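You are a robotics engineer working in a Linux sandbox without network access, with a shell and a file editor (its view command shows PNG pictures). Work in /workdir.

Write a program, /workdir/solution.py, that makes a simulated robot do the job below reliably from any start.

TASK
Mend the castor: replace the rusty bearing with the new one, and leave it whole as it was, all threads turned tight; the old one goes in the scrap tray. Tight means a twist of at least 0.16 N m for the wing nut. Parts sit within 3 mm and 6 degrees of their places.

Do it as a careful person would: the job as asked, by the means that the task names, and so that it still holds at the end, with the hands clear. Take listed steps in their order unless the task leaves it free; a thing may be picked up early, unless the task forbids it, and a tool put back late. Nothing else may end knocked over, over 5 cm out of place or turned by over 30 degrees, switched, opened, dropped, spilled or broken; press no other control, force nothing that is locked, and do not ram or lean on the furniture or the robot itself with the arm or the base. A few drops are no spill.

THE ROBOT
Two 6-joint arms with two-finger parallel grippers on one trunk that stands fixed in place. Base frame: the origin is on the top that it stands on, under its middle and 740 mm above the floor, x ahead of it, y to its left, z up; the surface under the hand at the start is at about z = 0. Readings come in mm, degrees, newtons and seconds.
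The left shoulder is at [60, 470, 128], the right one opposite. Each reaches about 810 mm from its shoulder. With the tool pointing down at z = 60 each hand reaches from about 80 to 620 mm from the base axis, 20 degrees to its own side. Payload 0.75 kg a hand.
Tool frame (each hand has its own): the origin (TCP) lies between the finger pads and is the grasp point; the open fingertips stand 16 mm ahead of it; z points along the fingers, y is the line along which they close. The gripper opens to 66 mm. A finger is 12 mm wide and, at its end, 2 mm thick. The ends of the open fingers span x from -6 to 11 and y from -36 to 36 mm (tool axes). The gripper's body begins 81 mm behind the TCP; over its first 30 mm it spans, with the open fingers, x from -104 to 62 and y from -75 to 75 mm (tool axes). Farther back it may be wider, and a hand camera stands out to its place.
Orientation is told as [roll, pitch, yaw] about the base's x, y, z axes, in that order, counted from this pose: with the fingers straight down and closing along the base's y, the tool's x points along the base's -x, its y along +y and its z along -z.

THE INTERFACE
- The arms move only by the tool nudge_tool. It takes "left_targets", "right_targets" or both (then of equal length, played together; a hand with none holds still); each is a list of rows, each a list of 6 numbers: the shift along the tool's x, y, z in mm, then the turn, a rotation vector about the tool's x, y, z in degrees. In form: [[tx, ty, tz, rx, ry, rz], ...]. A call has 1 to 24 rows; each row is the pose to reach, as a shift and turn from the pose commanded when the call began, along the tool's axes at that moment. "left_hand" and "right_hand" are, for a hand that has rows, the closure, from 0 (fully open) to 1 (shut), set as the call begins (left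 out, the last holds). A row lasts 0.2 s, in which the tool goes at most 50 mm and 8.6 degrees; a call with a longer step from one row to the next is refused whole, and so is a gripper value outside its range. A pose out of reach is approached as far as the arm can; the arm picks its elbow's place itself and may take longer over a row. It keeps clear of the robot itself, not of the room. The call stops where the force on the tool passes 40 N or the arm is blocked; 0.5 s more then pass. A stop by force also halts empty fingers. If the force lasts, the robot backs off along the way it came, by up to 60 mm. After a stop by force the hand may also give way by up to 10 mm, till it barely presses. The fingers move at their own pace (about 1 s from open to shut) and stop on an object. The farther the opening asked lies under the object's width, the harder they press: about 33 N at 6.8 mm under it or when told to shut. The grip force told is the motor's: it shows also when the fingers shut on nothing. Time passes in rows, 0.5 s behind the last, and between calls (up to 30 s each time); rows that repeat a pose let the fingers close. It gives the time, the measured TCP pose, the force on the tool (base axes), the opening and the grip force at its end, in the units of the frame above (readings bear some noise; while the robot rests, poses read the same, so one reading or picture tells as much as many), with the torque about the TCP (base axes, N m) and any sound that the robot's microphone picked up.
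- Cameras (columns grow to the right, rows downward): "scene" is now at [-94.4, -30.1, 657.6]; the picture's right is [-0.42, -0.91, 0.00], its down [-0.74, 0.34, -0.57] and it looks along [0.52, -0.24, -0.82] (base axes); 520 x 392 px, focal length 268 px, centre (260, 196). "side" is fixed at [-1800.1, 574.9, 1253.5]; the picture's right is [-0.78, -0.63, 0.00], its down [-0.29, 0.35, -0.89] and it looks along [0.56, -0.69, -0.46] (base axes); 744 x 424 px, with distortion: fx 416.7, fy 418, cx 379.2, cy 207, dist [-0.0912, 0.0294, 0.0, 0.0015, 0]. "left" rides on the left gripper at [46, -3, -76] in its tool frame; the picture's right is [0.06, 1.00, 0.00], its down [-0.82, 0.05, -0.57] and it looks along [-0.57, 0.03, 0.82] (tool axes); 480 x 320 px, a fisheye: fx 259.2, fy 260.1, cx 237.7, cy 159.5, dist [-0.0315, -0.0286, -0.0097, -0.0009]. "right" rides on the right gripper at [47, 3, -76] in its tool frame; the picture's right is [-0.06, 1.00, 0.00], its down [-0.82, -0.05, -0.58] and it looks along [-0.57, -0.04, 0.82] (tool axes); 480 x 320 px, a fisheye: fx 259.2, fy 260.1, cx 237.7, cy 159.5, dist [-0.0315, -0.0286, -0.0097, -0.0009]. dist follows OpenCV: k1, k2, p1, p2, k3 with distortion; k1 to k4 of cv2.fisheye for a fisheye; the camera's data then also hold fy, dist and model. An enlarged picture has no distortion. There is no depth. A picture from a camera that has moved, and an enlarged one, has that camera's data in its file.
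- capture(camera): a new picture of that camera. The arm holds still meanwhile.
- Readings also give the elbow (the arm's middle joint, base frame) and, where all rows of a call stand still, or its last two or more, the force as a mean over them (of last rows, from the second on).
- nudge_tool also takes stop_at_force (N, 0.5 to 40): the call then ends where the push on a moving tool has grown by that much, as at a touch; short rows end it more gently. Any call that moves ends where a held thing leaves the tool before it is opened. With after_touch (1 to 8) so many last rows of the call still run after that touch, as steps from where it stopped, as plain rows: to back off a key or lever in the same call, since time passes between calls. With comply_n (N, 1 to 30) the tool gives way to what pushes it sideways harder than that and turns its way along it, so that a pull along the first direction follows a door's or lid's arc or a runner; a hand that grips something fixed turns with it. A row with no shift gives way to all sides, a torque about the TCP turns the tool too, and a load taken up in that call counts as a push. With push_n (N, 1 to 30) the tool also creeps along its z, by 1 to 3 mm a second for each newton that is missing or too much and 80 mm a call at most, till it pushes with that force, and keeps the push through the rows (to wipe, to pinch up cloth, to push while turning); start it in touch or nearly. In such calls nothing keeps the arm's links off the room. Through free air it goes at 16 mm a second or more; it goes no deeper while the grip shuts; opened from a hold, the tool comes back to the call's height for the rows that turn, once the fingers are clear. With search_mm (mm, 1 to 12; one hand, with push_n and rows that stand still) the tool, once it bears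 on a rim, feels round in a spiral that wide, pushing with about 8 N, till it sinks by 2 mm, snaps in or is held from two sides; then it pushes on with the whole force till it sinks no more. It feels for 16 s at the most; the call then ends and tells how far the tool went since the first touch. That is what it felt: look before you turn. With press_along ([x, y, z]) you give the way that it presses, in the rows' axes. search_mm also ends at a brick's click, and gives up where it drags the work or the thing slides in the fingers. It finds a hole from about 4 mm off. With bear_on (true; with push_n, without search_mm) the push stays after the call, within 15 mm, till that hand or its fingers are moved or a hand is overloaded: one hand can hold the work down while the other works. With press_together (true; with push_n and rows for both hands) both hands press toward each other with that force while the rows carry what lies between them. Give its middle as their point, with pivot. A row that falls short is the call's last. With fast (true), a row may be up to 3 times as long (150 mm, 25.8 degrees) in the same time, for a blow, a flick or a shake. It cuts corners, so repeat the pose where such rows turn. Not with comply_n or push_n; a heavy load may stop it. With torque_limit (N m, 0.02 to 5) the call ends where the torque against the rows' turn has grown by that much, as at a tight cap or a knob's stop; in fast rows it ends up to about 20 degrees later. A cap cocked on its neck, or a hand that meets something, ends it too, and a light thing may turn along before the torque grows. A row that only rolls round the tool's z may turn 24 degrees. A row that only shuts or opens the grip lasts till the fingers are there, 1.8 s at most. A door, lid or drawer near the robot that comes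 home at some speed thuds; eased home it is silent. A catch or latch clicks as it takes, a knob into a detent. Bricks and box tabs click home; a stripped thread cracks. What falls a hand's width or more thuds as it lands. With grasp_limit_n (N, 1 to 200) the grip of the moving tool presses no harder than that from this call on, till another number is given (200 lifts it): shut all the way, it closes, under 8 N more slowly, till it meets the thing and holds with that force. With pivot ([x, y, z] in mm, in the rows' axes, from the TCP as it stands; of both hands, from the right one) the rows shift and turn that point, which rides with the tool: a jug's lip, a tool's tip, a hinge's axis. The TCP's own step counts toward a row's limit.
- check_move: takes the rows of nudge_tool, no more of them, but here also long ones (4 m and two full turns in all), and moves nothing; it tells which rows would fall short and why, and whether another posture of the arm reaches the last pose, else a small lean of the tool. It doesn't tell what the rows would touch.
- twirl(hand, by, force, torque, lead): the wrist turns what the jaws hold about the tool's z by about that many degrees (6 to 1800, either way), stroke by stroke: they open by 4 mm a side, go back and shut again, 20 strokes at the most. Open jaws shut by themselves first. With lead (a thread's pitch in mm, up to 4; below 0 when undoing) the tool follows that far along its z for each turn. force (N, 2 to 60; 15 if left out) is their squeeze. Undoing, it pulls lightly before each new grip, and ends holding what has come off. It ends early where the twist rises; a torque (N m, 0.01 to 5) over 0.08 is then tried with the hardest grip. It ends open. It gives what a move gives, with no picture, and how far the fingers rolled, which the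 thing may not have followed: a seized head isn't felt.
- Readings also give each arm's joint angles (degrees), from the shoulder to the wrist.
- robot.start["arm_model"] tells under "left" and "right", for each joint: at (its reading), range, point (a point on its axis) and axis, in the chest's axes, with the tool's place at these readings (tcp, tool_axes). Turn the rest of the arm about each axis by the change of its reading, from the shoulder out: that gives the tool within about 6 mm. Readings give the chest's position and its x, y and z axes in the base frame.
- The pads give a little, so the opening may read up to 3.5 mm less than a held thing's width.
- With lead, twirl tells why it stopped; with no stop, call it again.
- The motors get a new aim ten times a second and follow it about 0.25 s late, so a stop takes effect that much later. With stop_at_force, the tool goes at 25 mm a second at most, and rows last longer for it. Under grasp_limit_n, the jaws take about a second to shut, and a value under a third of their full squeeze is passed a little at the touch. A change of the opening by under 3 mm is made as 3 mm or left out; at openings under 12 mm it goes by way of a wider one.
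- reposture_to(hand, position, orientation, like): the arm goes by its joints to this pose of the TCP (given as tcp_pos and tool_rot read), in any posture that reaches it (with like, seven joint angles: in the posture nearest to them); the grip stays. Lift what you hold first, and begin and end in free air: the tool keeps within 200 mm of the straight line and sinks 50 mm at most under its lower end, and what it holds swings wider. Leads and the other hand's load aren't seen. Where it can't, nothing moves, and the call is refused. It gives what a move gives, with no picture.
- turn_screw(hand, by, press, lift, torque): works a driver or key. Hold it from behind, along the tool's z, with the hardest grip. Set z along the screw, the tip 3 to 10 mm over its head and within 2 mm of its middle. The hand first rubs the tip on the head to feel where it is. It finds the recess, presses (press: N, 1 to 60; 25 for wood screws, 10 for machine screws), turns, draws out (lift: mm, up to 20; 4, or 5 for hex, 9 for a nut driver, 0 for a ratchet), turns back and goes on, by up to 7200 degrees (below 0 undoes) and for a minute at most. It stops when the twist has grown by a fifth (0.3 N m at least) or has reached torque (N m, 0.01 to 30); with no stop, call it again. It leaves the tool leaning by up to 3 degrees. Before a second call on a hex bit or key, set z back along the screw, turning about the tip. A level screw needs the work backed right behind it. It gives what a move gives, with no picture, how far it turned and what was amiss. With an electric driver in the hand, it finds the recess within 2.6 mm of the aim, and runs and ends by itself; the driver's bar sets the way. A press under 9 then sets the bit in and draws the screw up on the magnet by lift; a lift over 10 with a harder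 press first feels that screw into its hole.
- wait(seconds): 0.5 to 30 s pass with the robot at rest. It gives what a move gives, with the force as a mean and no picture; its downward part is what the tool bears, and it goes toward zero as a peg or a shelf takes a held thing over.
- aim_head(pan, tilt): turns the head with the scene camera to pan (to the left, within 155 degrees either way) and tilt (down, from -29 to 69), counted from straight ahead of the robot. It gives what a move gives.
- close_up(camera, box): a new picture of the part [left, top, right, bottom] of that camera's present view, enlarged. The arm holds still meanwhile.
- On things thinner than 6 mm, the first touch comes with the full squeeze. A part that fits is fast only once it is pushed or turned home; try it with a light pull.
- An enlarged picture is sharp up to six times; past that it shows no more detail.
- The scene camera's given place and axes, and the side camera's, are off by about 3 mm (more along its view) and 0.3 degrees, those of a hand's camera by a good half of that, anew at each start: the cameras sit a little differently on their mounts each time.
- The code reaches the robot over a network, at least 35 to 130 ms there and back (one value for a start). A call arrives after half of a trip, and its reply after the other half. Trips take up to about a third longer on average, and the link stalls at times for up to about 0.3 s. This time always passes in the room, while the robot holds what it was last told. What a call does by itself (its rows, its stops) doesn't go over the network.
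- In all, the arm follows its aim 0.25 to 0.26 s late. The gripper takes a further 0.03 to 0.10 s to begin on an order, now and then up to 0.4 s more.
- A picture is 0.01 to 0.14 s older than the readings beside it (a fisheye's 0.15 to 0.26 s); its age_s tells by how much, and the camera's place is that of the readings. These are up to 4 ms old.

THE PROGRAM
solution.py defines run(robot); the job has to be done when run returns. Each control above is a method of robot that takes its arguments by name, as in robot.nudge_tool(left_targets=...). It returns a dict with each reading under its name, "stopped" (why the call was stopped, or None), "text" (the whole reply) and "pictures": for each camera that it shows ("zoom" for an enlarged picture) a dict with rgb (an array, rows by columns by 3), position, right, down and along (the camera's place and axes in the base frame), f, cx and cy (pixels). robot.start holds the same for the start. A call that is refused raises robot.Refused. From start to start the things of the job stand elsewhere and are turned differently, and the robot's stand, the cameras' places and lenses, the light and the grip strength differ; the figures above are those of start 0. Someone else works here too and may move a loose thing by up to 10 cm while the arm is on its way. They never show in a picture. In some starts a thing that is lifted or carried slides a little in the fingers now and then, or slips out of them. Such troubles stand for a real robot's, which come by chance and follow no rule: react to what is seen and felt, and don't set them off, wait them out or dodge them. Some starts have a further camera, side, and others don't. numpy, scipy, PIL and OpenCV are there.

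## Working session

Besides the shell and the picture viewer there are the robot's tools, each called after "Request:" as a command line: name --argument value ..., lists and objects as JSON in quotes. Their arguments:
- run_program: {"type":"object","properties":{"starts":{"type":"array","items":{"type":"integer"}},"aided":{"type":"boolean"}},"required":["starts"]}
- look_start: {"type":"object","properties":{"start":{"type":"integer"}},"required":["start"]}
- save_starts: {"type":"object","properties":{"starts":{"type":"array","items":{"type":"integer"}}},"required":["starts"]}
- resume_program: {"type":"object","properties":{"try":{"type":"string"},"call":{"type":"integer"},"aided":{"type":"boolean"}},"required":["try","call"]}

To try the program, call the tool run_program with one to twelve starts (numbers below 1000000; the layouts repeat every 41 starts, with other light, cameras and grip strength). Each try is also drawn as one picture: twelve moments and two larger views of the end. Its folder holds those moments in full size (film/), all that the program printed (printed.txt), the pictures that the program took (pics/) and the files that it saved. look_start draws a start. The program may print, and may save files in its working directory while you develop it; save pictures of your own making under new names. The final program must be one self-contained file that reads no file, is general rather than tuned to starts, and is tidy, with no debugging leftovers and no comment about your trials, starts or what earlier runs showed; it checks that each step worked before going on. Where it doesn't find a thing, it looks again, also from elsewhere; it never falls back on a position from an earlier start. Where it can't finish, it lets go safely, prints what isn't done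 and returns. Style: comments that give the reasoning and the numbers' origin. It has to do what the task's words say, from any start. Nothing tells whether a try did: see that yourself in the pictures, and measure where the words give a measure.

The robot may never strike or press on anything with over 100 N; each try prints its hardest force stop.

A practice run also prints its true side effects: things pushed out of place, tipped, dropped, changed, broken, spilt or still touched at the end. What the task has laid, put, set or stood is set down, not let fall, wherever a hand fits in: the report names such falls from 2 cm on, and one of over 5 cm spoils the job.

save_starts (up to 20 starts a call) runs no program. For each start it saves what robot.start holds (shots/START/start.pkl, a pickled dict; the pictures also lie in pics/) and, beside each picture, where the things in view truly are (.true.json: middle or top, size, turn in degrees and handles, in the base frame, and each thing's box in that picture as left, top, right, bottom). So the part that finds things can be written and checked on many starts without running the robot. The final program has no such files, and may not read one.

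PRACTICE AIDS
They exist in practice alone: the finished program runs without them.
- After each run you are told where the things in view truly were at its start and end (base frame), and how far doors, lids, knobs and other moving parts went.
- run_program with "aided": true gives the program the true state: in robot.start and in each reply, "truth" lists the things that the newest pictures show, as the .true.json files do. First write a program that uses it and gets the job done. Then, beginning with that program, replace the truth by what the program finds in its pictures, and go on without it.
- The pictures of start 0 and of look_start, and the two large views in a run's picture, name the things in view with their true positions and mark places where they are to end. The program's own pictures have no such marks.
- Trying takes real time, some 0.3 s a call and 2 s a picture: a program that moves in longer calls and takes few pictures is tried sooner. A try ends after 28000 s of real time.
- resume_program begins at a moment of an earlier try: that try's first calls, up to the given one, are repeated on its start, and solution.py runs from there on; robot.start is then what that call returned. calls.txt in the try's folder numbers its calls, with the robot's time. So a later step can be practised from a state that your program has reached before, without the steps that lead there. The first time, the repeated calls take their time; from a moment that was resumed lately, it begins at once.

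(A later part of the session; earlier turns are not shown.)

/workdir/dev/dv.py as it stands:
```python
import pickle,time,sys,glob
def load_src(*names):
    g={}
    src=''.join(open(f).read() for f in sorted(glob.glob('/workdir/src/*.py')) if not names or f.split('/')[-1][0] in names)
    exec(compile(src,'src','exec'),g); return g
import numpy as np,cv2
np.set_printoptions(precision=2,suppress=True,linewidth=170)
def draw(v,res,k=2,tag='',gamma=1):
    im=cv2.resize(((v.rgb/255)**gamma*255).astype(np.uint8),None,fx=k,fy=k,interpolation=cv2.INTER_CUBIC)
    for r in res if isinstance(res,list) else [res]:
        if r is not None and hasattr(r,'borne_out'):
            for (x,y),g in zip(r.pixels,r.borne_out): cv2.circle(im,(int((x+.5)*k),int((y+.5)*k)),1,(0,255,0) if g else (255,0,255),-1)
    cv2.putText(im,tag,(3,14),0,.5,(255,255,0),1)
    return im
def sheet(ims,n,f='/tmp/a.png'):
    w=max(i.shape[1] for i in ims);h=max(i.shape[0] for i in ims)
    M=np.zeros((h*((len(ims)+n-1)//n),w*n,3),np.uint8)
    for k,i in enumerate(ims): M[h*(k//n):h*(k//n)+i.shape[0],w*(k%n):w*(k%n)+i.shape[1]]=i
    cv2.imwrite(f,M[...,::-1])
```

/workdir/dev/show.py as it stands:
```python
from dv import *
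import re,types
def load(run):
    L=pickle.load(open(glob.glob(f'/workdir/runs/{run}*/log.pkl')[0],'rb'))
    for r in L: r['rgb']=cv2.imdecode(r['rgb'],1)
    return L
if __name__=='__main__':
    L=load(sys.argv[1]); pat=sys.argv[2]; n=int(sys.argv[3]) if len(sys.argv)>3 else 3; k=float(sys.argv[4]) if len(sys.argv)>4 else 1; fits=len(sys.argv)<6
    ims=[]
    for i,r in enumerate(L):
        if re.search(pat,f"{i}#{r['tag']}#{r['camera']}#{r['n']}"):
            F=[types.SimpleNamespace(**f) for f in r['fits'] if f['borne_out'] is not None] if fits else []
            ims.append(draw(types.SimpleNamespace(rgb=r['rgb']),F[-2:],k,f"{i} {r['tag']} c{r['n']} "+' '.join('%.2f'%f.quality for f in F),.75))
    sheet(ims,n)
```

```bash
cd /workdir; awk -F'[][]' '$2>=690 && $2<=800' runs/060_start11/notes.txt | grep -vE "colour|shift|trim|sight<" | cut -c1-210
```

```text
[690]     l roll<leave_nut 8 tip [343.6  15.3 211.1] F [-5.  6. -3.] Tz -0.10 gap 65.70 j7 86 
[691]   fit 120 gauge<leave_nut wing nut q 0.63 moved [ 0.1  0.   0.4  0.   0.  -7.3] p [347.5  16.6 202.7] tilt 0.0 yaw 27 TRUE [350.0, 20.0, 214.0] 202.00 23.00 0
[692]     l roll<grip_nut 1 tip [345.8  12.9 211. ] F [ 5. -8.  5.] Tz 0.12 gap 65.70 j7 86 
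[693]     l line<reach 3 tip [343.8  17.2 205.9] F [-9. 15. -6.] Tz 0.08 gap 65.70 j7 84 
[696]     l take<grip_nut 1 tip [345.4  14.9 207.3] F [ 5. -7.  3.] Tz -0.10 gap 23.20 j7 84 
[697]     l roll<turn_nut 8 tip [350.   17.8 207.7] F [-7.  9. -4.] Tz 0.08 gap 22.90 j7 -88 
[698]     l open<leave_nut 1 tip [351.2  18.2 208. ] F [  7. -11.   5.] Tz 0.10 gap 66.00 j7 -88 
[699]     l roll<leave_nut 8 tip [344.6  13.8 206.2] F [ 5. -5.  1.] Tz -0.08 gap 66.00 j7 86 
[700]   fit 121 gauge<leave_nut wing nut q 0.65 moved [-0.1  0.2  0.1  0.   0.  -3. ] p [347.5  16.8 201.6] tilt 0.0 yaw -148 TRUE [350.0, 20.0, 214.0] 202.00 -153.00 0
[700]   fit 121 gauge<leave_nut wing nut q 0.65 moved [ -0.1   0.2   0.1   0.    0.  -28. ] p [347.5  16.8 201.6] tilt 0.1 yaw -148 TRUE [350.0, 20.0, 214.0] 202.00 -153.00 0
[701]     l roll<grip_nut 1 tip [343.   16.  208.1] F [-6. 10. -7.] Tz -0.07 gap 66.00 j7 90 
[703]     l take<grip_nut 1 tip [343.8  15.  204. ] F [-9. 13. -6.] Tz -0.02 gap 23.20 j7 89 
[704]     l roll<turn_nut 8 tip [350.8  19.1 204.8] F [-1.  0. -0.] Tz 0.12 gap 22.60 j7 -88 
[705]     l open<leave_nut 1 tip [351.4  18.3 208.6] F [-1.  1.  0.] Tz 0.05 gap 66.00 j7 -89 
[706]     l roll<leave_nut 8 tip [344.4  15.3 206. ] F [-5.  8. -5.] Tz -0.06 gap 66.00 j7 87 
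[707]   fit 122 gauge<leave_nut wing nut q 0.73 moved [  0.   -0.1   0.1   0.    0.  -10.7] p [347.5  16.7 200.8] tilt 0.0 yaw 24 TRUE [350.0, 20.0, 213.0] 201.00 20.00 0
[708]     l roll<grip_nut 1 tip [345.1  14.1 204.2] F [ 3. -5.  1.] Tz 0.10 gap 66.00 j7 83 
[711]     l take<grip_nut 1 tip [343.5  15.3 205.1] F [-5.  8. -1.] Tz -0.04 gap 23.20 j7 81 
[712]     l roll<turn_nut 8 tip [350.1  19.2 205.7] F [-2.  2.  0.] Tz 0.09 gap 22.90 j7 -88 
[713]     l open<leave_nut 1 tip [350.   19.7 205.7] F [-6.  9. -6.] Tz 0.10 gap 66.00 j7 -88 
[714]     l roll<leave_nut 8 tip [344.9  14.6 204.8] F [  7. -10.   4.] Tz -0.08 gap 66.00 j7 86 
[715]   fit 123 gauge<leave_nut wing nut q 0.72 moved [-0.   0.1 -0.1  0.  -0.  -3.3] p [347.5  16.8 199.8] tilt 0.0 yaw -148 TRUE [350.0, 20.0, 212.0] 200.00 -152.00 0
[715]   fit 123 gauge<leave_nut wing nut q 0.70 moved [ -0.    0.1  -0.1   0.    0.  -28.2] p [347.5  16.8 199.7] tilt 0.0 yaw -148 TRUE [350.0, 20.0, 212.0] 200.00 -152.00 0
[716]     l roll<grip_nut 1 tip [344.1  14.1 205.4] F [ 4. -8.  3.] Tz -0.08 gap 66.00 j7 89 
[717]     l take<grip_nut 1 tip [343.3  14.7 205.2] F [-10.  14.  -6.] Tz -0.01 gap 23.10 j7 90 
[718]     l roll<turn_nut 8 tip [349.4  18.7 205.5] F [  8. -13.  11.] Tz 0.09 gap 22.60 j7 -87 
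[719]     l open<leave_nut 1 tip [349.9  18.3 205.6] F [-2.  1. -1.] Tz 0.12 gap 65.80 j7 -88 
[720]     l roll<leave_nut 8 tip [343.1  14.1 203.6] F [ 1. -2.  0.] Tz -0.07 gap 65.80 j7 86 
[721]   fit 124 gauge<leave_nut wing nut q 0.68 moved [-0.1  0.1  0.3  0.  -0.  -4.9] p [347.3  17.  199.3] tilt 0.0 yaw 31 TRUE [350.0, 20.0, 211.0] 199.00 26.00 0
[722]     l roll<grip_nut 1 tip [344.   14.7 203.6] F [ 4. -6.  2.] Tz -0.10 gap 65.80 j7 88 
[726]     l take<grip_nut 1 tip [345.   16.  207.2] F [  8. -13.  10.] Tz 0.02 gap 22.60 j7 88 
[727]     l roll<turn_nut 8 tip [349.1  18.9 205.9] F [  6. -12.   9.] Tz 0.10 gap 22.60 j7 -88 
[728]     l open<leave_nut 1 tip [349.3  20.1 206. ] F [-3.  4. -3.] Tz 0.04 gap 65.80 j7 -88 
[729]     l roll<leave_nut 8 tip [343.6  15.6 204.5] F [ 0. -0. -1.] Tz -0.11 gap 65.80 j7 87 
[730]   fit 125 gauge<leave_nut wing nut q 0.67 moved [ 0.   0.1  0.2  0.   0.  -3.7] p [347.3  17.  198.4] tilt 0.0 yaw -149 TRUE [350.0, 20.0, 210.0] 198.00 -151.00 0
[730]   fit 125 gauge<leave_nut wing nut q 0.67 moved [  0.    0.1   0.2   0.    0.  -28.6] p [347.3  17.  198.3] tilt 0.0 yaw -149 TRUE [350.0, 20.0, 210.0] 198.00 -151.00 0
[731]     l roll<grip_nut 1 tip [343.4  15.7 204.6] F [-8. 11. -6.] Tz -0.07 gap 65.80 j7 89 
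[732]     l take<grip_nut 1 tip [343.8  14.9 204.9] F [-2.  3. -0.] Tz 0.10 gap 22.90 j7 89 
[733]     l roll<turn_nut 8 tip [349.6  18.9 204.1] F [-9. 13. -4.] Tz 0.13 gap 22.80 j7 -87 
[734]     l open<leave_nut 1 tip [349.6  19.1 204.2] F [-5.  7. -3.] Tz 0.02 gap 66.00 j7 -88 
[735]     l roll<leave_nut 8 tip [344.5  14.7 205. ] F [ 5. -9.  6.] Tz -0.09 gap 66.00 j7 87 
[736]   fit 126 gauge<leave_nut wing nut q 0.61 moved [-0.   0.   0.1  0.   0.  -1.2] p [347.3  17.  197.4] tilt 0.0 yaw 35 TRUE [350.0, 20.0, 209.0] 197.00 30.00 0
[736]   fit 126 gauge<leave_nut wing nut q 0.61 moved [  0.    0.    0.1   0.    0.  -26.1] p [347.3  17.  197.4] tilt 0.0 yaw 35 TRUE [350.0, 20.0, 209.0] 197.00 30.00 0
[737]     l roll<grip_nut 1 tip [344.2  15.4 204.5] F [ 2. -3.  1.] Tz -0.09 gap 66.00 j7 92 
[738]     l take<grip_nut 1 tip [344.1  15.5 201.8] F [-7. 12. -6.] Tz 0.00 gap 23.20 j7 92 
[739]     l roll<turn_nut 9 tip [349.2  19.1 200.6] F [  8. -13.   6.] Tz 0.13 gap 22.90 j7 -87 
[740]     l open<leave_nut 1 tip [349.2  19.2 200.7] F [-0.  0. -2.] Tz 0.03 gap 66.00 j7 -88 
[741]     l roll<leave_nut 8 tip [344.1  15.2 204.3] F [-5. 10. -5.] Tz -0.12 gap 66.00 j7 87 
[742]   fit 127 gauge<leave_nut wing nut q 0.68 moved [ 0.  -0.1  0.2  0.   0.  -9.5] p [347.4  16.9 196.7] tilt 0.0 yaw -154 TRUE [350.0, 20.0, 208.0] 196.00 -156.00 0
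[743]     l roll<grip_nut 1 tip [345.1  13.9 202.3] F [ 2. -2.  1.] Tz 0.11 gap 66.00 j7 84 
[746]     l take<grip_nut 1 tip [345.   15.  200.4] F [ 2. -4.  1.] Tz 0.04 gap 23.20 j7 83 
[747]     l roll<turn_nut 8 tip [350.1  17.9 200. ] F [-9. 13. -5.] Tz 0.10 gap 23.10 j7 -88 
[748]     l open<leave_nut 1 tip [350.   18.2 200.1] F [-0.  0. -2.] Tz 0.06 gap 65.80 j7 -88 
[749]     l roll<leave_nut 8 tip [344.5  14.7 202.3] F [ 6. -8.  5.] Tz -0.09 gap 65.80 j7 87 
[750]   fit 128 gauge<leave_nut wing nut q 0.64 moved [ 0.   0.   0.1  0.   0.  -0.6] p [347.4  17.  195.8] tilt 0.0 yaw 34 TRUE [350.0, 20.0, 207.0] 195.00 30.00 0
[750]   fit 128 gauge<leave_nut wing nut q 0.65 moved [  0.    0.    0.1   0.    0.  -25.5] p [347.4  17.  195.8] tilt 0.0 yaw 34 TRUE [350.0, 20.0, 207.0] 195.00 30.00 0
[751]     l roll<grip_nut 1 tip [343.7  16.5 202.3] F [-5.  5. -4.] Tz -0.11 gap 65.80 j7 92 
[753]     l take<grip_nut 1 tip [344.4  15.5 197.6] F [-2.  1.  1.] Tz 0.09 gap 22.90 j7 92 
[754]     l roll<turn_nut 9 tip [349.1  18.6 197.4] F [-0. -1.  0.] Tz 0.15 gap 22.80 j7 -88 
[755]     l open<leave_nut 1 tip [351.   19.2 198.1] F [-3.  4. -2.] Tz 0.08 gap 66.00 j7 -88 
[756]     l roll<leave_nut 8 tip [343.9  14.7 196.1] F [-2.  1. -3.] Tz -0.08 gap 66.00 j7 86 
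[757]   fit 129 gauge<leave_nut wing nut q 0.61 moved [-0.   0.1  0.   0.   0.  -5.9] p [347.4  17.  194.9] tilt 0.0 yaw -151 TRUE [350.0, 20.0, 207.0] 195.00 -156.00 0
[758]     l roll<grip_nut 1 tip [344.1  14.6 195.9] F [-2.  4. -3.] Tz -0.14 gap 66.00 j7 87 
[760]     l take<grip_nut 1 tip [344.4  16.2 205.2] F [  8. -12.  10.] Tz 0.09 gap 22.30 j7 87 
[761]     l roll<turn_nut 22 tip [345.5  19.2 205.9] F [-4.  4. -0.] Tz 0.12 gap 21.90 j7 -0 
[762]     l roll<turn_nut 22 tip [347.1  18.2 206.5] F [-12.  15.  -3.] Tz 0.18 gap 20.70 j7 -88 
[763]     l open<leave_nut 1 tip [351.   19.8 209.2] F [-7. 11. -6.] Tz -0.01 gap 66.00 j7 -88 
[764]     l roll<leave_nut 8 tip [345.4  14.9 207.8] F [ 2. -2.  2.] Tz -0.07 gap 66.00 j7 87 
[765]   fit 130 gauge<leave_nut wing nut q 0.69 moved [-0.1 -0.   0.2 -0.  -0.  23.9] p [347.3  17.  194.2] tilt 0.0 yaw 59 TRUE [350.0, 20.0, 206.0] 194.00 55.00 0
[765]   fit 130 gauge<leave_nut wing nut q 0.68 moved [-0.1 -0.   0.2 -0.  -0.  -1.1] p [347.3  17.  194.1] tilt 0.0 yaw 59 TRUE [350.0, 20.0, 206.0] 194.00 55.00 0
[765]   fit 130 gauge<leave_nut wing nut q 0.68 moved [ -0.1  -0.    0.1  -0.   -0.  -26. ] p [347.3  17.  194.1] tilt 0.0 yaw 59 TRUE [350.0, 20.0, 206.0] 194.00 55.00 0
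[766]     l roll<grip_nut 7 tip [351.1  20.1 207.8] F [ 5. -9.  5.] Tz 0.07 gap 66.00 j7 -63 
[770]     l take<grip_nut 1 tip [349.2  21.9 202.9] F [-6.  7.  1.] Tz 0.08 gap 22.50 j7 -64 
[771]     l roll<turn_nut 7 tip [351.6  21.1 203.2] F [  7. -10.  10.] Tz 0.26 gap 21.00 j7 -88 
[772]     l open<leave_nut 1 tip [352.6  19.8 202.2] F [ 5. -6.  3.] Tz -0.02 gap 65.70 j7 -88 
[773]     l roll<leave_nut 8 tip [345.6  15.6 205.8] F [ 3. -5.  5.] Tz -0.06 gap 65.70 j7 86 
[774]   fit 131 gauge<leave_nut wing nut q 0.68 moved [-0.   0.2  0.4 -0.  -0.  25.6] p [347.3  17.3 194.4] tilt 0.0 yaw 61 TRUE [350.0, 20.0, 206.0] 194.00 55.00 0
[774]   fit 131 gauge<leave_nut wing nut q 0.69 moved [-0.   0.2  0.4 -0.  -0.   0.7] p [347.3  17.2 194.4] tilt 0.0 yaw 61 TRUE [350.0, 20.0, 206.0] 194.00 55.00 0
[774]   fit 131 gauge<leave_nut wing nut q 0.70 moved [ -0.    0.2   0.4  -0.   -0.  -24.2] p [347.3  17.2 194.4] tilt 0.0 yaw 61 TRUE [350.0, 20.0, 206.0] 194.00 55.00 0
[775]     l roll<grip_nut 7 tip [350.6  22.7 205.9] F [-2.  1.  0.] Tz 0.12 gap 65.70 j7 -61 
[779]     l take<grip_nut 1 tip [347.1  19.8 198.6] F [-2.  3.  0.] Tz 0.11 gap 22.90 j7 -62 
[780]     l roll<turn_nut 7 tip [345.4  17.7 198.8] F [-6.  6.  0.] Tz 0.22 gap 21.80 j7 -88 
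[781]     l open<leave_nut 1 tip [348.1  17.6 201.9] F [-9. 13. -8.] Tz 0.13 gap 66.00 j7 -88 
[782]     l roll<leave_nut 8 tip [342.5  13.5 204.3] F [-11.  14.  -6.] Tz -0.04 gap 66.00 j7 87 
[783]   fit 132 gauge<leave_nut wing nut q 0.71 moved [ 0.1 -0.2  0.2 -0.   0.  25.2] p [347.4  17.1 194.3] tilt 0.0 yaw 60 TRUE [350.0, 20.0, 206.0] 194.00 55.00 0
[783]   fit 132 gauge<leave_nut wing nut q 0.71 moved [ 0.1 -0.2  0.2 -0.   0.   0.3] p [347.4  17.1 194.3] tilt 0.0 yaw 60 TRUE [350.0, 20.0, 206.0] 194.00 55.00 0
[783]   fit 132 gauge<leave_nut wing nut q 0.71 moved [  0.1  -0.2   0.2   0.    0.  -24.7] p [347.4  17.1 194.3] tilt 0.0 yaw 60 TRUE [350.0, 20.0, 206.0] 194.00 55.00 0
[784]     l roll<grip_nut 7 tip [348.2  15.9 202.7] F [ 2. -5.  4.] Tz 0.05 gap 66.00 j7 -62 
[788]     l take<grip_nut 1 tip [349.4  20.4 198.9] F [  8. -13.   9.] Tz 0.02 gap 22.90 j7 -63 
[789]     l roll<turn_nut 7 tip [353.8  21.4 199.2] F [ 4. -4.  5.] Tz 0.21 gap 21.40 j7 -88 
[790]     l open<leave_nut 1 tip [353.6  20.2 196.8] F [  8. -11.   6.] Tz 0.14 gap 65.80 j7 -88 
[791]     l roll<leave_nut 8 tip [346.6  17.1 199.6] F [-2.  5. -2.] Tz -0.06 gap 65.80 j7 86 
[792]   fit 133 gauge<leave_nut wing nut q 0.69 moved [-0.1  0.1  0.2 -0.  -0.  24.9] p [347.3  17.1 194.2] tilt 0.0 yaw 60 TRUE [350.0, 20.0, 206.0] 194.00 55.00 0
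[792]   fit 133 gauge<leave_nut wing nut q 0.70 moved [-0.1  0.1  0.2 -0.  -0.  -0. ] p [347.3  17.1 194.2] tilt 0.0 yaw 60 TRUE [350.0, 20.0, 206.0] 194.00 55.00 0
[792]   fit 133 gauge<leave_nut wing nut q 0.70 moved [ -0.1   0.1   0.1  -0.   -0.  -24.9] p [347.3  17.1 194.2] tilt 0.0 yaw 60 TRUE [350.0, 20.0, 206.0] 194.00 55.00 0
[793]     l roll<grip_nut 7 tip [351.8  22.9 200.7] F [-10.  14.  -7.] Tz 0.10 gap 65.80 j7 -61 
[796]     l take<grip_nut 1 tip [349.8  21.5 200.1] F [  8. -11.  10.] Tz -0.10 gap 22.80 j7 -63 
[797]     l roll<turn_nut 7 tip [352.7  21.2 199.9] F [-8. 12. -3.] Tz 0.21 gap 21.30 j7 -89 
[798]     l open<leave_nut 1 tip [352.6  21.2 199.9] F [ 5. -8.  5.] Tz 0.07 gap 66.00 j7 -89 
[799]     l roll<leave_nut 8 tip [345.4  17.3 195.6] F [  9. -12.   5.] Tz -0.11 gap 66.00 j7 86 
[800]   fit 134 gauge<leave_nut wing nut q 0.68 moved [ 0.   0.  -0.  -0.  -0.  25.2] p [347.3  17.2 194.1] tilt 0.0 yaw 60 TRUE [350.0, 20.0, 206.0] 194.00 55.00 0
[800]   fit 134 gauge<leave_nut wing nut q 0.67 moved [ 0.   0.  -0.  -0.  -0.   0.3] p [347.3  17.1 194. ] tilt 0.0 yaw 60 TRUE [350.0, 20.0, 206.0] 194.00 55.00 0
[800]   fit 134 gauge<leave_nut wing nut q 0.68 moved [  0.    0.   -0.   -0.   -0.  -24.7] p [347.3  17.1 194. ] tilt 0.0 yaw 60 TRUE [350.0, 20.0, 206.0] 194.00 55.00 0
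```

```bash
cd /workdir; for s in 31 10 4; do echo "--- $s"; grep -E "turn_nut|take<grip_nut|STOP|gauge<leave_nut|MISHAP" runs/060_start$s/notes.txt | awk -F'[][]' '{ if ($0 ~ /fit/) { if ($2!=last) print; last=$2 } else print }' | tail -16 | cut -c1-190; done; echo; awk -F'[][]' '$2>=824 && $2<=835' runs/060_start11/notes.txt | grep -vE "colour|sight<" | cut -c1-210
```

```text
--- 31
[708]   fit 120 gauge<leave_nut wing nut q 0.68 moved [-0.2  0.2  0.3 -0.  -0.  -3.1] p [347.1  68.2 196.6] tilt 0.0 yaw 36 TRUE [350.0, 70.0, 208.0] 196.00 -143.00 0
[710]     l take<grip_nut 1 tip [345.3  66.  202. ] F [-4.  6. -3.] Tz 0.04 gap 22.40 j7 92 
[711]     l roll<turn_nut 8 tip [351.1  70.5 201.9] F [ 3. -4. -0.] Tz 0.18 gap 22.40 j7 -86 
[714]   fit 121 gauge<leave_nut wing nut q 0.67 moved [ 0.   0.1  0.3  0.  -0.  -0.9] p [347.1  68.2 195.8] tilt 0.0 yaw -142 TRUE [350.0, 70.0, 207.0] 195.00 38.00 0
[716]     l take<grip_nut 1 tip [344.6  66.  200.6] F [  8. -12.   5.] Tz -0.04 gap 22.40 j7 94 
[717]     l roll<turn_nut 9 tip [351.7  71.6 200.3] F [ 5. -6.  0.] Tz 0.16 gap 22.40 j7 -86 
[720]   fit 122 gauge<leave_nut wing nut q 0.61 moved [-0.1  0.2  0.  -0.  -0.  -1.8] p [347.   68.4 194.7] tilt 0.0 yaw 37 TRUE [350.0, 70.0, 206.0] 194.00 -142.00 0
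[722]     l take<grip_nut 1 tip [345.2  66.5 200.1] F [-5.  9. -5.] Tz -0.08 gap 22.40 j7 92 
[723]     l roll<turn_nut 23 tip [344.7  73.1 199.9] F [ 0. -1.  0.] Tz 0.10 gap 21.10 j7 3 
[724] STOP stopped in row 12 (left hand): the torque grew by the amount asked; the commanded pose is now the measured one
[724]     l roll<turn_nut 23 tip [348.2  74.4 199.9] F [  7. -10.   8.] Tz -0.11 gap 21.80 j7 -40 
[727]   fit 123 gauge<leave_nut wing nut q 0.73 moved [ 0.1  0.3  0.   0.  -0.  12.7] p [347.1  68.7 194.1] tilt 0.0 yaw -58 TRUE [350.0, 70.0, 206.0] 194.00 122.00 0
[730]     l take<grip_nut 1 tip [345.5  73.  200.2] F [ 1. -1.  2.] Tz 0.22 gap 22.10 j7 -3 
[731] STOP stopped in row 12 (left hand): the torque grew by the amount asked; the commanded pose is now the measured one
[731]     l roll<turn_nut 22 tip [348.8  73.2 200.3] F [  8. -11.   8.] Tz -0.12 gap 22.10 j7 -43 
[734]   fit 124 gauge<leave_nut wing nut q 0.73 moved [-0.2  0.3 -0.3  0.  -0.  15.7] p [346.9  69.  193.7] tilt 0.0 yaw -57 TRUE [350.0, 70.0, 206.0] 194.00 122.00 0
--- 10
[699]   fit 120 gauge<leave_nut wing nut q 0.75 moved [ 0.1 -0.1 -0.1  0.   0.  -1.8] p [354.8  69.9 196.4] tilt 0.0 yaw -142 TRUE [350.0, 70.0, 208.0] 196.00 -146.00 0
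[702]     l take<grip_nut 1 tip [352.6  69.4 198.3] F [-2.  3. -0.] Tz 0.04 gap 22.40 j7 92 
[703]     l roll<turn_nut 8 tip [356.4  72.3 198.3] F [ 1. -4.  2.] Tz 0.14 gap 22.40 j7 -87 
[706]   fit 121 gauge<leave_nut wing nut q 0.77 moved [ 0.2 -0.5 -0.2  0.   0.  -2.2] p [355.   69.3 195.4] tilt 0.0 yaw 37 TRUE [350.0, 70.0, 207.0] 195.00 32.00 0
[711]     l take<grip_nut 1 tip [352.5  70.6 203. ] F [ 4. -6.  8.] Tz 0.04 gap 22.30 j7 91 
[712]     l roll<turn_nut 8 tip [354.2  72.4 202.9] F [-1. -0.  5.] Tz 0.11 gap 22.30 j7 -87 
[715]   fit 122 gauge<leave_nut wing nut q 0.61 moved [-0.1 -0.   0.2  0.   0.  -0.4] p [354.9  69.3 194.9] tilt 0.0 yaw -141 TRUE [350.0, 70.0, 206.0] 194.00 -146.00 0
[718]     l take<grip_nut 1 tip [352.1  68.5 201.2] F [ 1. -1.  1.] Tz 0.04 gap 22.30 j7 93 
[719]     l roll<turn_nut 23 tip [351.3  74.5 200.8] F [ 2. -3.  2.] Tz 0.12 gap 20.90 j7 3 
[720] STOP stopped in row 12 (left hand): the torque grew by the amount asked; the commanded pose is now the measured one
[720]     l roll<turn_nut 23 tip [354.8  75.6 200.7] F [-1.  1. -0.] Tz 0.10 gap 22.00 j7 -40 
[723]   fit 123 gauge<leave_nut wing nut q 0.71 moved [-0.2  0.9  0.   0.  -0.  15.2] p [354.7  70.2 194.1] tilt 0.0 yaw 127 TRUE [350.0, 70.0, 206.0] 194.00 122.00 0
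[728]     l take<grip_nut 1 tip [353.1  72.6 199.5] F [ 4. -6.  6.] Tz 0.02 gap 22.10 j7 0 
[729] STOP stopped in row 15 (left hand): the torque grew by the amount asked; the commanded pose is now the measured one
[729]     l roll<turn_nut 23 tip [354.4  72.7 199.1] F [-0.  1.  0.] Tz 0.11 gap 22.70 j7 -48 
[732]   fit 124 gauge<leave_nut wing nut q 0.72 moved [ 0.1  0.3 -0.1  0.  -0.  22.6] p [354.8  70.5 193.9] tilt 0.0 yaw 126 TRUE [350.0, 70.0, 206.0] 194.00 122.00 0
--- 4
[824] STOP stopped in row 13 (left hand): the torque grew by the amount asked; the commanded pose is now the measured one
[824]     l roll<turn_nut 22 tip [398.   73.2 200.7] F [-6.  7. -1.] Tz 0.03 gap 22.20 j7 -43 
[827]   fit 145 gauge<leave_nut wing nut q 0.57 moved [ 0.5  0.   2.2 -0.   0.  17. ] p [398.1  68.9 195.9] tilt 0.0 yaw -50 TRUE [400.0, 70.0, 206.0] 194.00 129.00 0
[831]     l take<grip_nut 1 tip [395.7  71.3 203.6] F [  9. -10.  12.] Tz 0.08 gap 22.20 j7 -1 
[832]     l roll<turn_nut 4 tip [396.9  66.3 203.6] F [ 8. -7.  8.] Tz -0.09 gap 22.50 j7 87 
[835]   fit 146 gauge<leave_nut wing nut q 0.70 moved [  0.1   0.2  -2.3  -0.    0.  -22. ] p [398.1  69.  194.1] tilt 0.0 yaw -10 TRUE [400.0, 70.0, 206.0] 194.00 176.00 0
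[835] !! MISHAP the wing nut binds before it is down tighten<advance<persist<work
[844]     l take<grip_nut 1 tip [396.7  67.8 203.5] F [-1.  1.  2.] Tz -0.02 gap 22.20 j7 45 
[845]     l roll<turn_nut 17 tip [397.3  69.9 203. ] F [-3.  2.  1.] Tz 0.42 gap 21.00 j7 -20 
[846] STOP stopped in row 10 (left hand): the torque grew by the amount asked; the commanded pose is now the measured one
[846]     l roll<turn_nut 17 tip [398.1  69.1 203.2] F [-4.  6. -5.] Tz 0.35 gap 23.40 j7 -53 
[849]   fit 149 gauge<leave_nut wing nut q 0.55 moved [ 0.2  0.4  1.3 -0.   0.  27.6] p [397.6  68.7 195.3] tilt 0.0 yaw -50 TRUE [400.0, 70.0, 206.0] 194.00 129.00 0
[853]     l take<grip_nut 1 tip [396.7  71.4 198.6] F [0. 1. 0.] Tz 0.04 gap 22.20 j7 -1 
[854] STOP stopped in row 14 (left hand): the torque grew by the amount asked; the commanded pose is now the measured one
[854]     l roll<turn_nut 23 tip [398.9  73.8 198.4] F [-4.  5.  1.] Tz -0.02 gap 22.50 j7 -43 
[857]   fit 150 gauge<leave_nut wing nut q 0.62 moved [ 0.3  0.2  1.  -0.   0.  14.4] p [397.8  68.9 195.4] tilt 0.0 yaw -53 TRUE [400.0, 70.0, 206.0] 194.00 129.00 0

[824]     l roll<turn_nut 7 tip [346.6  18.8 200.6] F [-10.  14.  -2.] Tz 0.26 gap 21.40 j7 -88 
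[825]     l open<leave_nut 1 tip [349.7  17.1 203.8] F [ 0. -4.  2.] Tz 0.14 gap 65.70 j7 -89 
[826]     l roll<leave_nut 8 tip [343.3  13.1 202.2] F [-2.  2. -2.] Tz -0.07 gap 65.70 j7 87 
[827]   shift l [-1.1 -1.6 -0.3] [ 2.2 -0.  -0. ]
[827]   fit 137 gauge<leave_nut wing nut q 0.71 moved [ 0.1  0.   0.3 -0.  -0.  25.6] p [347.4  17.4 194.3] tilt 0.0 yaw 60 TRUE [350.0, 20.0, 206.0] 194.00 55.00 0
[827]   fit 137 gauge<leave_nut wing nut q 0.72 moved [ 0.1  0.   0.2 -0.  -0.   0.7] p [347.4  17.4 194.3] tilt 0.0 yaw 60 TRUE [350.0, 20.0, 206.0] 194.00 55.00 0
[827]   fit 137 gauge<leave_nut wing nut q 0.71 moved [  0.1   0.    0.2  -0.   -0.  -24.3] p [347.4  17.4 194.3] tilt 0.0 yaw 60 TRUE [350.0, 20.0, 206.0] 194.00 55.00 0
[828]     l roll<grip_nut 7 tip [349.8  17.6 201.6] F [ 3. -6.  5.] Tz 0.10 gap 65.70 j7 -62 
[829]     l trim<reach 4 tip [348.8  22.  202.2] F [-10.  13.  -6.] Tz 0.11 gap 65.70 j7 -63 
[830]     l trim<reach 4 tip [349.6  19.4 202.3] F [ 1. -2.  3.] Tz 0.07 gap 65.70 j7 -63 
[831]     l trim<reach 4 tip [350.7  19.7 195.5] F [ 5. -9.  5.] Tz -0.07 gap 65.70 j7 -63 
[832]     l take<grip_nut 1 tip [346.7  21.3 194.9] F [-6.  7. -3.] Tz -0.06 gap 27.90 j7 -63 
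[832] !! MISHAP the fingers are 28 mm apart on the wing nut take<grip_nut<stroke<tighten
[833]     l open<withdraw 1 tip [348.9  21.4 195.1] F [-7.  9. -4.] Tz -0.04 gap 65.80 j7 -63 
[834]     l roll<withdraw 3 tip [346.2  21.  193.6] F [ 2. -2. -0.] Tz -0.04 gap 65.80 j7 -1 
[835]     l line<withdraw 6 tip [347.7  17.7 241.2] F [ 10. -16.   7.] Tz 0.04 gap 65.80 j7 0 
[835] == STEP wing nut stem -> on the castor t 1328 cpu 45
```

```bash
cd /workdir; grep -E "MISHAP" runs/060_start4/notes.txt runs/060_start10/notes.txt | cut -c1-220; cat > dev/n.sh <<'EOF'
#!/bin/sh
# n.sh RUNDIR A B [exclude]
awk -F'[][]' -v a=$2 -v b=$3 '$2>=a && $2<=b' /workdir/runs/$1*/notes.txt | grep -vE "${4:-colour|shift}" | cut -c1-${5:-185}
EOF
chmod +x dev/n.sh; n=$(grep -m1 "MISHAP stopped" runs/060_start4/notes.txt | awk -F'[][]' '{print $2}'); dev/n.sh 060_start4 $((n-26)) $((n+12))
```

```text
runs/060_start4/notes.txt:[399] !! MISHAP stopped in row 8 (left hand): the force on the tool passed its limit at 40 N (the readings are from after the stop); the commanded pose is now the measured one press<force_along<
runs/060_start4/notes.txt:[596] !! MISHAP the red bumper can't be lined up poise<thread_on<put_on<advance
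runs/060_start4/notes.txt:[807] !! MISHAP the wing nut isn't on the stem gauge<leave_nut<stroke<tighten
runs/060_start4/notes.txt:[820] !! MISHAP the castor doesn't look as it should sight<gauge<leave_nut<stroke
runs/060_start4/notes.txt:[835] !! MISHAP the wing nut binds before it is down tighten<advance<persist<work
runs/060_start10/notes.txt:[336] !! MISHAP the rusty bearing isn't under the hand pick_up<advance<persist<work
[373]     l trim<reach 4 tip [398.   67.9 223.9] F [ 5. -7.  3.] Tz 0.09 gap 50.40 j7 -1 
[374]     l trim<reach 4 tip [397.1  68.3 219.5] F [ 10. -13.   7.] Tz 0.08 gap 50.40 j7 -1 
[375]   fit 66 check_load<sight new bearing q 0.91 moved [ 0.6  0.1 -0.  -0.1  0.   0. ] p [398.   67.1 217.2] tilt 0.5 TRUE [400.0, 70.0, 222.0] 217.00 80.00 0
[375]   fit 66 sight<poise Turned q 0.60 moved [ 0.3 -0.3 -0.   0.  -0.1 -0. ] p [398.1  67.1  -0. ] tilt 0.1
[375]   fit 66 sight<poise Turned q 0.59 moved [ 0.3 -0.4 -0.   0.1 -0.2 -0. ] p [398.4  67.4  -0. ] tilt 0.2
[375]   fit 66 sight<poise Turned q 0.60 moved [-0. -0. -0.  0. -0.  0.] p [398.5  67.5  -0. ] tilt 0.3
[375]   fit 66 sight<poise Turned q 0.60 moved [ 0.3 -0.4 -0.   0.2 -0.2 -0. ] p [398.5  67.6  -0. ] tilt 0.3
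[375]   fit 66 sight<poise Turned q 0.61 moved [-0. -0. -0.  0. -0. -0.] p [398.6  67.6  -0. ] tilt 0.3
[376]     l line<thread_on 6 tip [397.5  68.8 211. ] F [ 11. -11.  10.] Tz -0.09 gap 50.40 j7 -1 
[377] STOP stopped in row 2 (left hand): it sank and bears again, or is held from two sides; the commanded pose is now the measured one
[377]     l press<thread_on 2 tip [398.6  67.7 204.6] F [ 1. -2. -0.] Tz -0.04 gap 49.80 j7 -1 14
[378] STOP stopped in row 1 (left hand): the force on the tool changed by as much as was asked; the commanded pose now lies on the row's line, as far along as the tool got
[378]     l relax<thread_on 1 tip [398.5  67.7 204.6] F [-0.  2. -3.] Tz -0.05 gap 49.80 j7 -1 
[379]   fit 67 check_load<sight new bearing q 0.86 moved [-0.6  0.5  1.7  1.7 -0.5  0.1] p [399.  67. 204.] tilt 3.8 TRUE [401.0, 70.0, 209.0] 203.00 85.00 4
[379]   fit 67 sight<thread_on Turned q 0.49 moved [ 0.2  0.3 -0.  -0.  -0.2 -0. ] p [398.3  67.7  -0. ] tilt 0.2
[379]   fit 67 sight<thread_on Turned q 0.59 moved [-2.8 -5.1 -0.  -1.4 -1.6  0. ] p [403.4  62.6   0.1] tilt 2.1
[379]   fit 67 sight<thread_on Turned q 0.59 moved [-0.  0.  0. -0. -0.  0.] p [403.5  62.5   0.1] tilt 2.1
[380]     l press<force_along 14 tip [398.4  67.5 204.5] F [-3.  5.  4.] Tz 0.01 gap 49.80 j7 -1 4
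[381]     l press<force_along 14 tip [398.5  67.3 204.3] F [-2.  3. 12.] Tz 0.02 gap 49.80 j7 -1 10
[382]     l press<force_along 14 tip [398.7  67.1 203.9] F [-1.  2. 20.] Tz -0.02 gap 49.80 j7 -1 16
[383]     l press<put_on 6 tip [398.7  67.  204. ] F [-6.  6. 10.] Tz 0.06 gap 49.80 j7 -1 3
[384] STOP stopped in row 1 (left hand): the force on the tool changed by as much as was asked; the commanded pose now lies on the row's line, as far along as the tool got
[384]     l relax<put_on 1 tip [398.8  67.1 204. ] F [-7.  7. -6.] Tz -0.05 gap 49.80 j7 -1 
[385]     l open<let_go 1 tip [398.6  67.8 203.8] F [-3.  3. -2.] Tz 0.02 gap 65.70 j7 -1 
[386]     l line<let_go 7 tip [399.   67.2 231.7] F [-10.  12.  -7.] Tz -0.11 gap 65.70 j7 -1 
[387]   fit 68 sight<gauge Turned q 0.69 moved [-1.1  1.  -0.   0.2  0.1  0. ] p [396.2  69.1  -0. ] tilt 0.2
[387]   fit 68 gauge<let_go new bearing q 0.90 moved [ 0.8 -0.3  0.6 -0.1 -0.6 -0. ] p [398.3  67.1 204.1] tilt 0.6 TRUE [401.0, 70.0, 209.0] 202.00 86.00 5
[387] == STEP new bearing stem -> on the castor t 625 cpu 26
[388]     l line<reach 5 tip [399.1  62.9 221. ] F [-13.  15.  -9.] Tz 0.06 gap 65.70 j7 -1 
[389]   fit 69 sight<gauge Turned q 0.92 moved [-0.8 -0.6  0.1  0.3  1.  -0. ] p [393.9  67.7   0.1] tilt 1.1
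[389]   fit 69 gauge<press_home new bearing q 0.84 moved [-0.1  0.2  0.5 -0.1 -0.3 -0. ] p [398.2  67.3 204.5] tilt 0.3 TRUE [401.0, 70.0, 209.0] 202.00 86.00 5
[390]     l trim<reach 3 tip [402.   62.4 224.9] F [-4.  4. -2.] Tz 0.09 gap 65.70 j7 -1 
[391]     l trim<reach 3 tip [401.4  63.8 218.4] F [ 4. -7.  4.] Tz -0.11 gap 65.70 j7 -1 
[392]     l trim<reach 3 tip [399.1  64.2 226.8] F [-8. 10. -5.] Tz 0.00 gap 65.70 j7 -1 
[393]     l open<press_home 1 tip [399.5  63.  226.8] F [-0.  0.  1.] Tz 0.03 gap 32.70 j7 -0 
[394]     l press<force_along 14 tip [400.7  61.7 215.3] F [  8. -10.  15.] Tz 0.07 gap 32.70 j7 -0 8
[395]     l press<force_along 14 tip [400.8  61.6 215.3] F [ 8. -9. 16.] Tz 0.07 gap 32.70 j7 -0 8
[396]     l press<force_along 14 tip [400.9  61.5 215. ] F [ 5. -7. 21.] Tz 0.08 gap 32.70 j7 -0 14
[397]     l press<force_along 14 tip [401.3  60.9 212.6] F [ 6. -7. 29.] Tz 0.11 gap 32.70 j7 -0 20
[398]     l press<force_along 14 tip [401.3  60.8 212.3] F [ 7. -8. 37.] Tz 0.14 gap 32.70 j7 -0 26
[399] STOP stopped in row 8 (left hand): the force on the tool passed its limit at 40 N (the readings are from after the stop); the commanded pose is now the measured one
[399] !! MISHAP stopped in row 8 (left hand): the force on the tool passed its limit at 40 N (the readings are from after the stop); the commanded pose is now the measured one press<for
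[399]     l press<force_along 14 tip [401.3  61.  212.3] F [-3.  4. -3.] Tz -0.02 gap 32.70 j7 -0 28
[400]     l open<withdraw 1 tip [399.   59.6 212.4] F [-2.  2. -2.] Tz -0.01 gap 65.70 j7 -0 
[401]     l roll<withdraw 1 tip [399.1  59.7 212.4] F [-3.  3. -2.] Tz -0.04 gap 65.70 j7 -0 
[402]     l line<withdraw 5 tip [397.7  67.4 239.6] F [-1. -1. -5.] Tz 0.11 gap 65.70 j7 -1 
[402] == STEP new bearing stem -> on the castor t 654 cpu 26
[403]     l line<reach 5 tip [401.4  66.4 224.1] F [-13.  15.  -9.] Tz 0.06 gap 65.70 j7 -1 
[404]     l trim<reach 4 tip [399.7  63.8 220.6] F [-13.  15.  -8.] Tz 0.09 gap 65.70 j7 -1 
[405]   fit 70 sight<gauge Turned q 0.88 moved [ 0.7  0.4 -0.  -0.  -0.1 -0. ] p [398.5  67.8  -0. ] tilt 0.1
[405]   fit 70 gauge<press_home new bearing q 0.92 moved [-0.7  0.3 -2.7  9.7  8.4 -0. ] p [396.8  68.4 201.9] tilt 12.9 TRUE [400.0, 70.0, 206.0] 194.00 85.00 11
[405]   fit 70 gauge<press_home new bearing q 0.91 moved [0.1 0.2 5.5 9.5 8.2 0. ] p [397.   68.3 201.6] tilt 12.6 TRUE [400.0, 70.0, 206.0] 194.00 85.00 11
[405]   fit 70 gauge<press_home new bearing q 0.92 moved [0.  0.2 1.7 9.7 8.3 0. ] p [396.9  68.4 201.8] tilt 12.8 TRUE [400.0, 70.0, 206.0] 194.00 85.00 11
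[405]   fit 70 gauge<press_home new bearing q 0.92 moved [-0.   0.2 -2.2  9.8  8.4 -0. ] p [396.8  68.4 201.9] tilt 12.9 TRUE [400.0, 70.0, 206.0] 194.00 85.00 11
[405]   fit 70 gauge<press_home new bearing q 0.93 moved [-0.1  0.3 -6.   9.9  8.5 -0. ] p [396.8  68.5 202.1] tilt 13.1 TRUE [400.0, 70.0, 206.0] 194.00 85.00 11
[406]     l trim<reach 3 tip [400.3  64.  221.8] F [-10.  12.  -8.] Tz -0.02 gap 65.70 j7 -1 
[407]     l open<press_home 1 tip [401.4  62.8 221.8] F [-2.  0. -0.] Tz 0.12 gap 32.70 j7 -1 
[408]     l press<force_along 14 tip [402.6  61.4 212.1] F [  8. -10.  15.] Tz 0.10 gap 32.70 j7 -1 8
[409]     l press<force_along 14 tip [402.6  61.5 212.1] F [ 7. -9. 15.] Tz 0.14 gap 32.70 j7 -1 8
[410]     l press<force_along 14 tip [402.5  61.4 212. ] F [ 5. -7. 21.] Tz 0.17 gap 32.70 j7 -1 14
[411]     l press<force_along 14 tip [402.5  61.4 211.6] F [ 6. -7. 31.] Tz 0.05 gap 32.70 j7 -1 20
```

```bash
cd /workdir; dev/n.sh 060_start4 360 372; echo ...; dev/n.sh 060_start4 412 450 'colour|shift|trim|sight<'; cd dev; python show.py 060_start4 '^(6[4-9]|7[0-2])#' 3 0.9
```

```text
[360]     l trim<reach 3 tip [241.9 -71.4  20.4] F [-4. 13. -1.] Tz 0.04 gap 65.70 j7 -2 
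[361]     l line<reach 4 tip [241.4 -75.4   2.8] F [ 3. -6.  9.] Tz 0.11 gap 65.70 j7 -2 
[362]     l trim<reach 3 tip [241.3 -75.1   2.6] F [-0.  3.  3.] Tz -0.09 gap 65.70 j7 -1 
[363]     l trim<reach 3 tip [241.  -71.6   2.3] F [-1.  3.  2.] Tz 0.04 gap 65.70 j7 -1 
[364]     l take<pick_up 1 tip [236.1 -71.9   2.2] F [-3.  6.  2.] Tz 0.13 gap 50.40 j7 -1 
[365]     l line<pick_up 6 tip [235.4 -66.2  46.2] F [-0. -0. -7.] Tz -0.07 gap 50.40 j7 -1 
[365] == STEP new bearing held -> on the castor t 578 cpu 25
[366]     l swing<travel 11 tip [211.4  19.8 200.6] F [  4. -14.   3.] Tz -0.04 gap 50.40 j7 -1 
[367]     l swing<travel 13 tip [393.8  73.3 247.2] F [-11.  13.  -9.] Tz -0.07 gap 50.40 j7 -0 
[368]     l trim<reach 4 tip [397.6  67.5 241.8] F [-6.  6. -4.] Tz 0.02 gap 50.40 j7 -0 
[369]     l trim<reach 4 tip [394.4  65.2 242.9] F [-5.  7. -5.] Tz 0.14 gap 50.40 j7 -0 
[370]   fit 65 check_load<sight new bearing q 0.94 moved [-4.5 -3.1 -0.1  0.3 -0.2  0. ] p [394.7  63.9 240.6] tilt 0.7 TRUE [397.0, 67.0, 245.0] 240.00 81.00 1
[370]   fit 65 sight<put_on Turned q 0.67 moved [-0.  -0.7 -0.  -0.3 -0.   0. ] p [397.5  65.8  -0. ] tilt 0.3
[371]     l line<reach 5 tip [395.1  65.4 216.5] F [ 12. -15.   6.] Tz 0.09 gap 50.40 j7 -1 
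[372]     l trim<reach 4 tip [397.3  69.5 223.6] F [-7.  6. -7.] Tz 0.07 gap 50.40 j7 -1 
...
[412]     l press<force_along 14 tip [403.2  60.6 191.6] F [ 6. -7. 30.] Tz 0.06 gap 32.70 j7 -1 26
[413]     l press<force_along 14 tip [403.4  60.4 176. ] F [ 6. -9. 30.] Tz 0.05 gap 32.70 j7 -2 26
[414]     l press<force_along 14 tip [403.6  60.3 163.8] F [ 6. -8. 30.] Tz 0.09 gap 32.70 j7 -2 26
[415]     l press<force_along 11 tip [403.5  60.4 153.7] F [ 6. -6. 30.] Tz 0.07 gap 32.70 j7 -2 26
[416]     l press<force_along 8 tip [403.5  60.2 147.9] F [ 5. -7. 31.] Tz 0.11 gap 32.70 j7 -2 26
[417]     l press<force_along 6 tip [403.3  60.4 138.8] F [ 3. -5. 32.] Tz 0.15 gap 32.70 j7 -2 28
[418]     l press<force_along 6 tip [403.3  60.4 138.8] F [ 5. -6. 35.] Tz 0.07 gap 32.70 j7 -2 28
[419] STOP stopped in row 1 (left hand): the force on the tool changed by as much as was asked; the commanded pose now lies on the row's line, as far along as the tool got
[419]     l relax<press_home 1 tip [403.   61.3 139. ] F [-5.  6. -3.] Tz -0.06 gap 32.70 j7 -2 
[420]     l line<press_home 3 tip [402.3  61.4 147.3] F [-2.  2. -5.] Tz -0.01 gap 32.70 j7 -2 
[421]     l open<let_go 1 tip [402.7  61.7 147.8] F [-2.  2. -4.] Tz -0.07 gap 65.70 j7 -2 
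[422]     l line<let_go 7 tip [402.6  61.1 177.9] F [-10.  11.  -5.] Tz -0.01 gap 65.70 j7 -1 
[423]   fit 71 gauge<let_go new bearing q 0.88 moved [ 0.4 -0.2 -2.5  0.   0.1  0. ] p [397.8  67.2 127.5] tilt 0.1 TRUE [400.0, 70.0, 133.0] 128.00 88.00 0
[423] == STEP top race lying -> on the castor t 698 cpu 27
[424]     l swing<travel 8 tip [345.7 129.4 191.5] F [  7. -11.   3.] Tz 0.09 gap 65.70 j7 -2 
[425]     l swing<travel 14 tip [171.8  74.   61.6] F [ 2. -1.  4.] Tz -0.04 gap 65.70 j7 -2 
[426]   fit 72 spot_lying<pick_up top race q 0.79 moved [-0.2  0.1 -0.4  0.1  0.  -0. ] p [169.9  73.2  -0.4] tilt 0.1 TRUE [170.0, 76.0, 4.0] 0.00 -117.00 0
[427]     l line<reach 7 tip [169.6  71.5  17. ] F [ 1. -0.  5.] Tz -0.09 gap 65.70 j7 -2 
[428]   fit 73 pick_up<advance top race q 0.89 moved [ 0.2  0.   0.9  0.1 -0.1 -0. ] p [170.3  73.1   0.9] tilt 0.2 TRUE [170.0, 76.0, 4.0] 0.00 -117.00 0
[432]     l line<reach 3 tip [167.8  72.5   5.2] F [-1. -2.  4.] Tz 0.04 gap 65.70 j7 -3 
[435]     l take<pick_up 1 tip [173.7  72.6   2.8] F [ 0. -0.  8.] Tz -0.14 gap 53.70 j7 -2 
[436]     l line<pick_up 6 tip [171.7  77.7  54.2] F [-1. -1. -8.] Tz 0.02 gap 53.70 j7 -1 
[436] == STEP top race held -> on the castor t 716 cpu 28
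[437]     l swing<travel 13 tip [340.  137.7 252.3] F [-1.  0. -7.] Tz 0.01 gap 53.70 j7 -2 
[438]     l swing<travel 10 tip [402.2  68.8 251.1] F [-8. 11. -9.] Tz -0.13 gap 53.70 j7 -1 
[440]   fit 74 check_load<sight top race q 0.92 moved [ 2.2  2.1  0.4  0.6 -0.3 -0. ] p [400.   67.1 245.8] tilt 0.1 TRUE [402.0, 70.0, 250.0] 245.00 -92.00 2
[441]     l line<reach 6 tip [401.5  65.5 213.7] F [ 10. -11.   2.] Tz 0.04 gap 53.70 j7 -1 
[445]   fit 75 check_load<sight top race q 0.90 moved [-0.1  0.3 -0.2 -0.1 -0.1  0. ] p [398.   68.4 222.9] tilt 0.8 TRUE [399.0, 72.0, 228.0] 223.00 -92.00 1
[450]   fit 76 check_load<sight top race q 0.90 moved [-0.  -0.3  0.1 -0.   0.  -0. ] p [397.2  68.  219.3] tilt 0.8 TRUE [398.0, 72.0, 224.0] 219.00 -92.00 1
```

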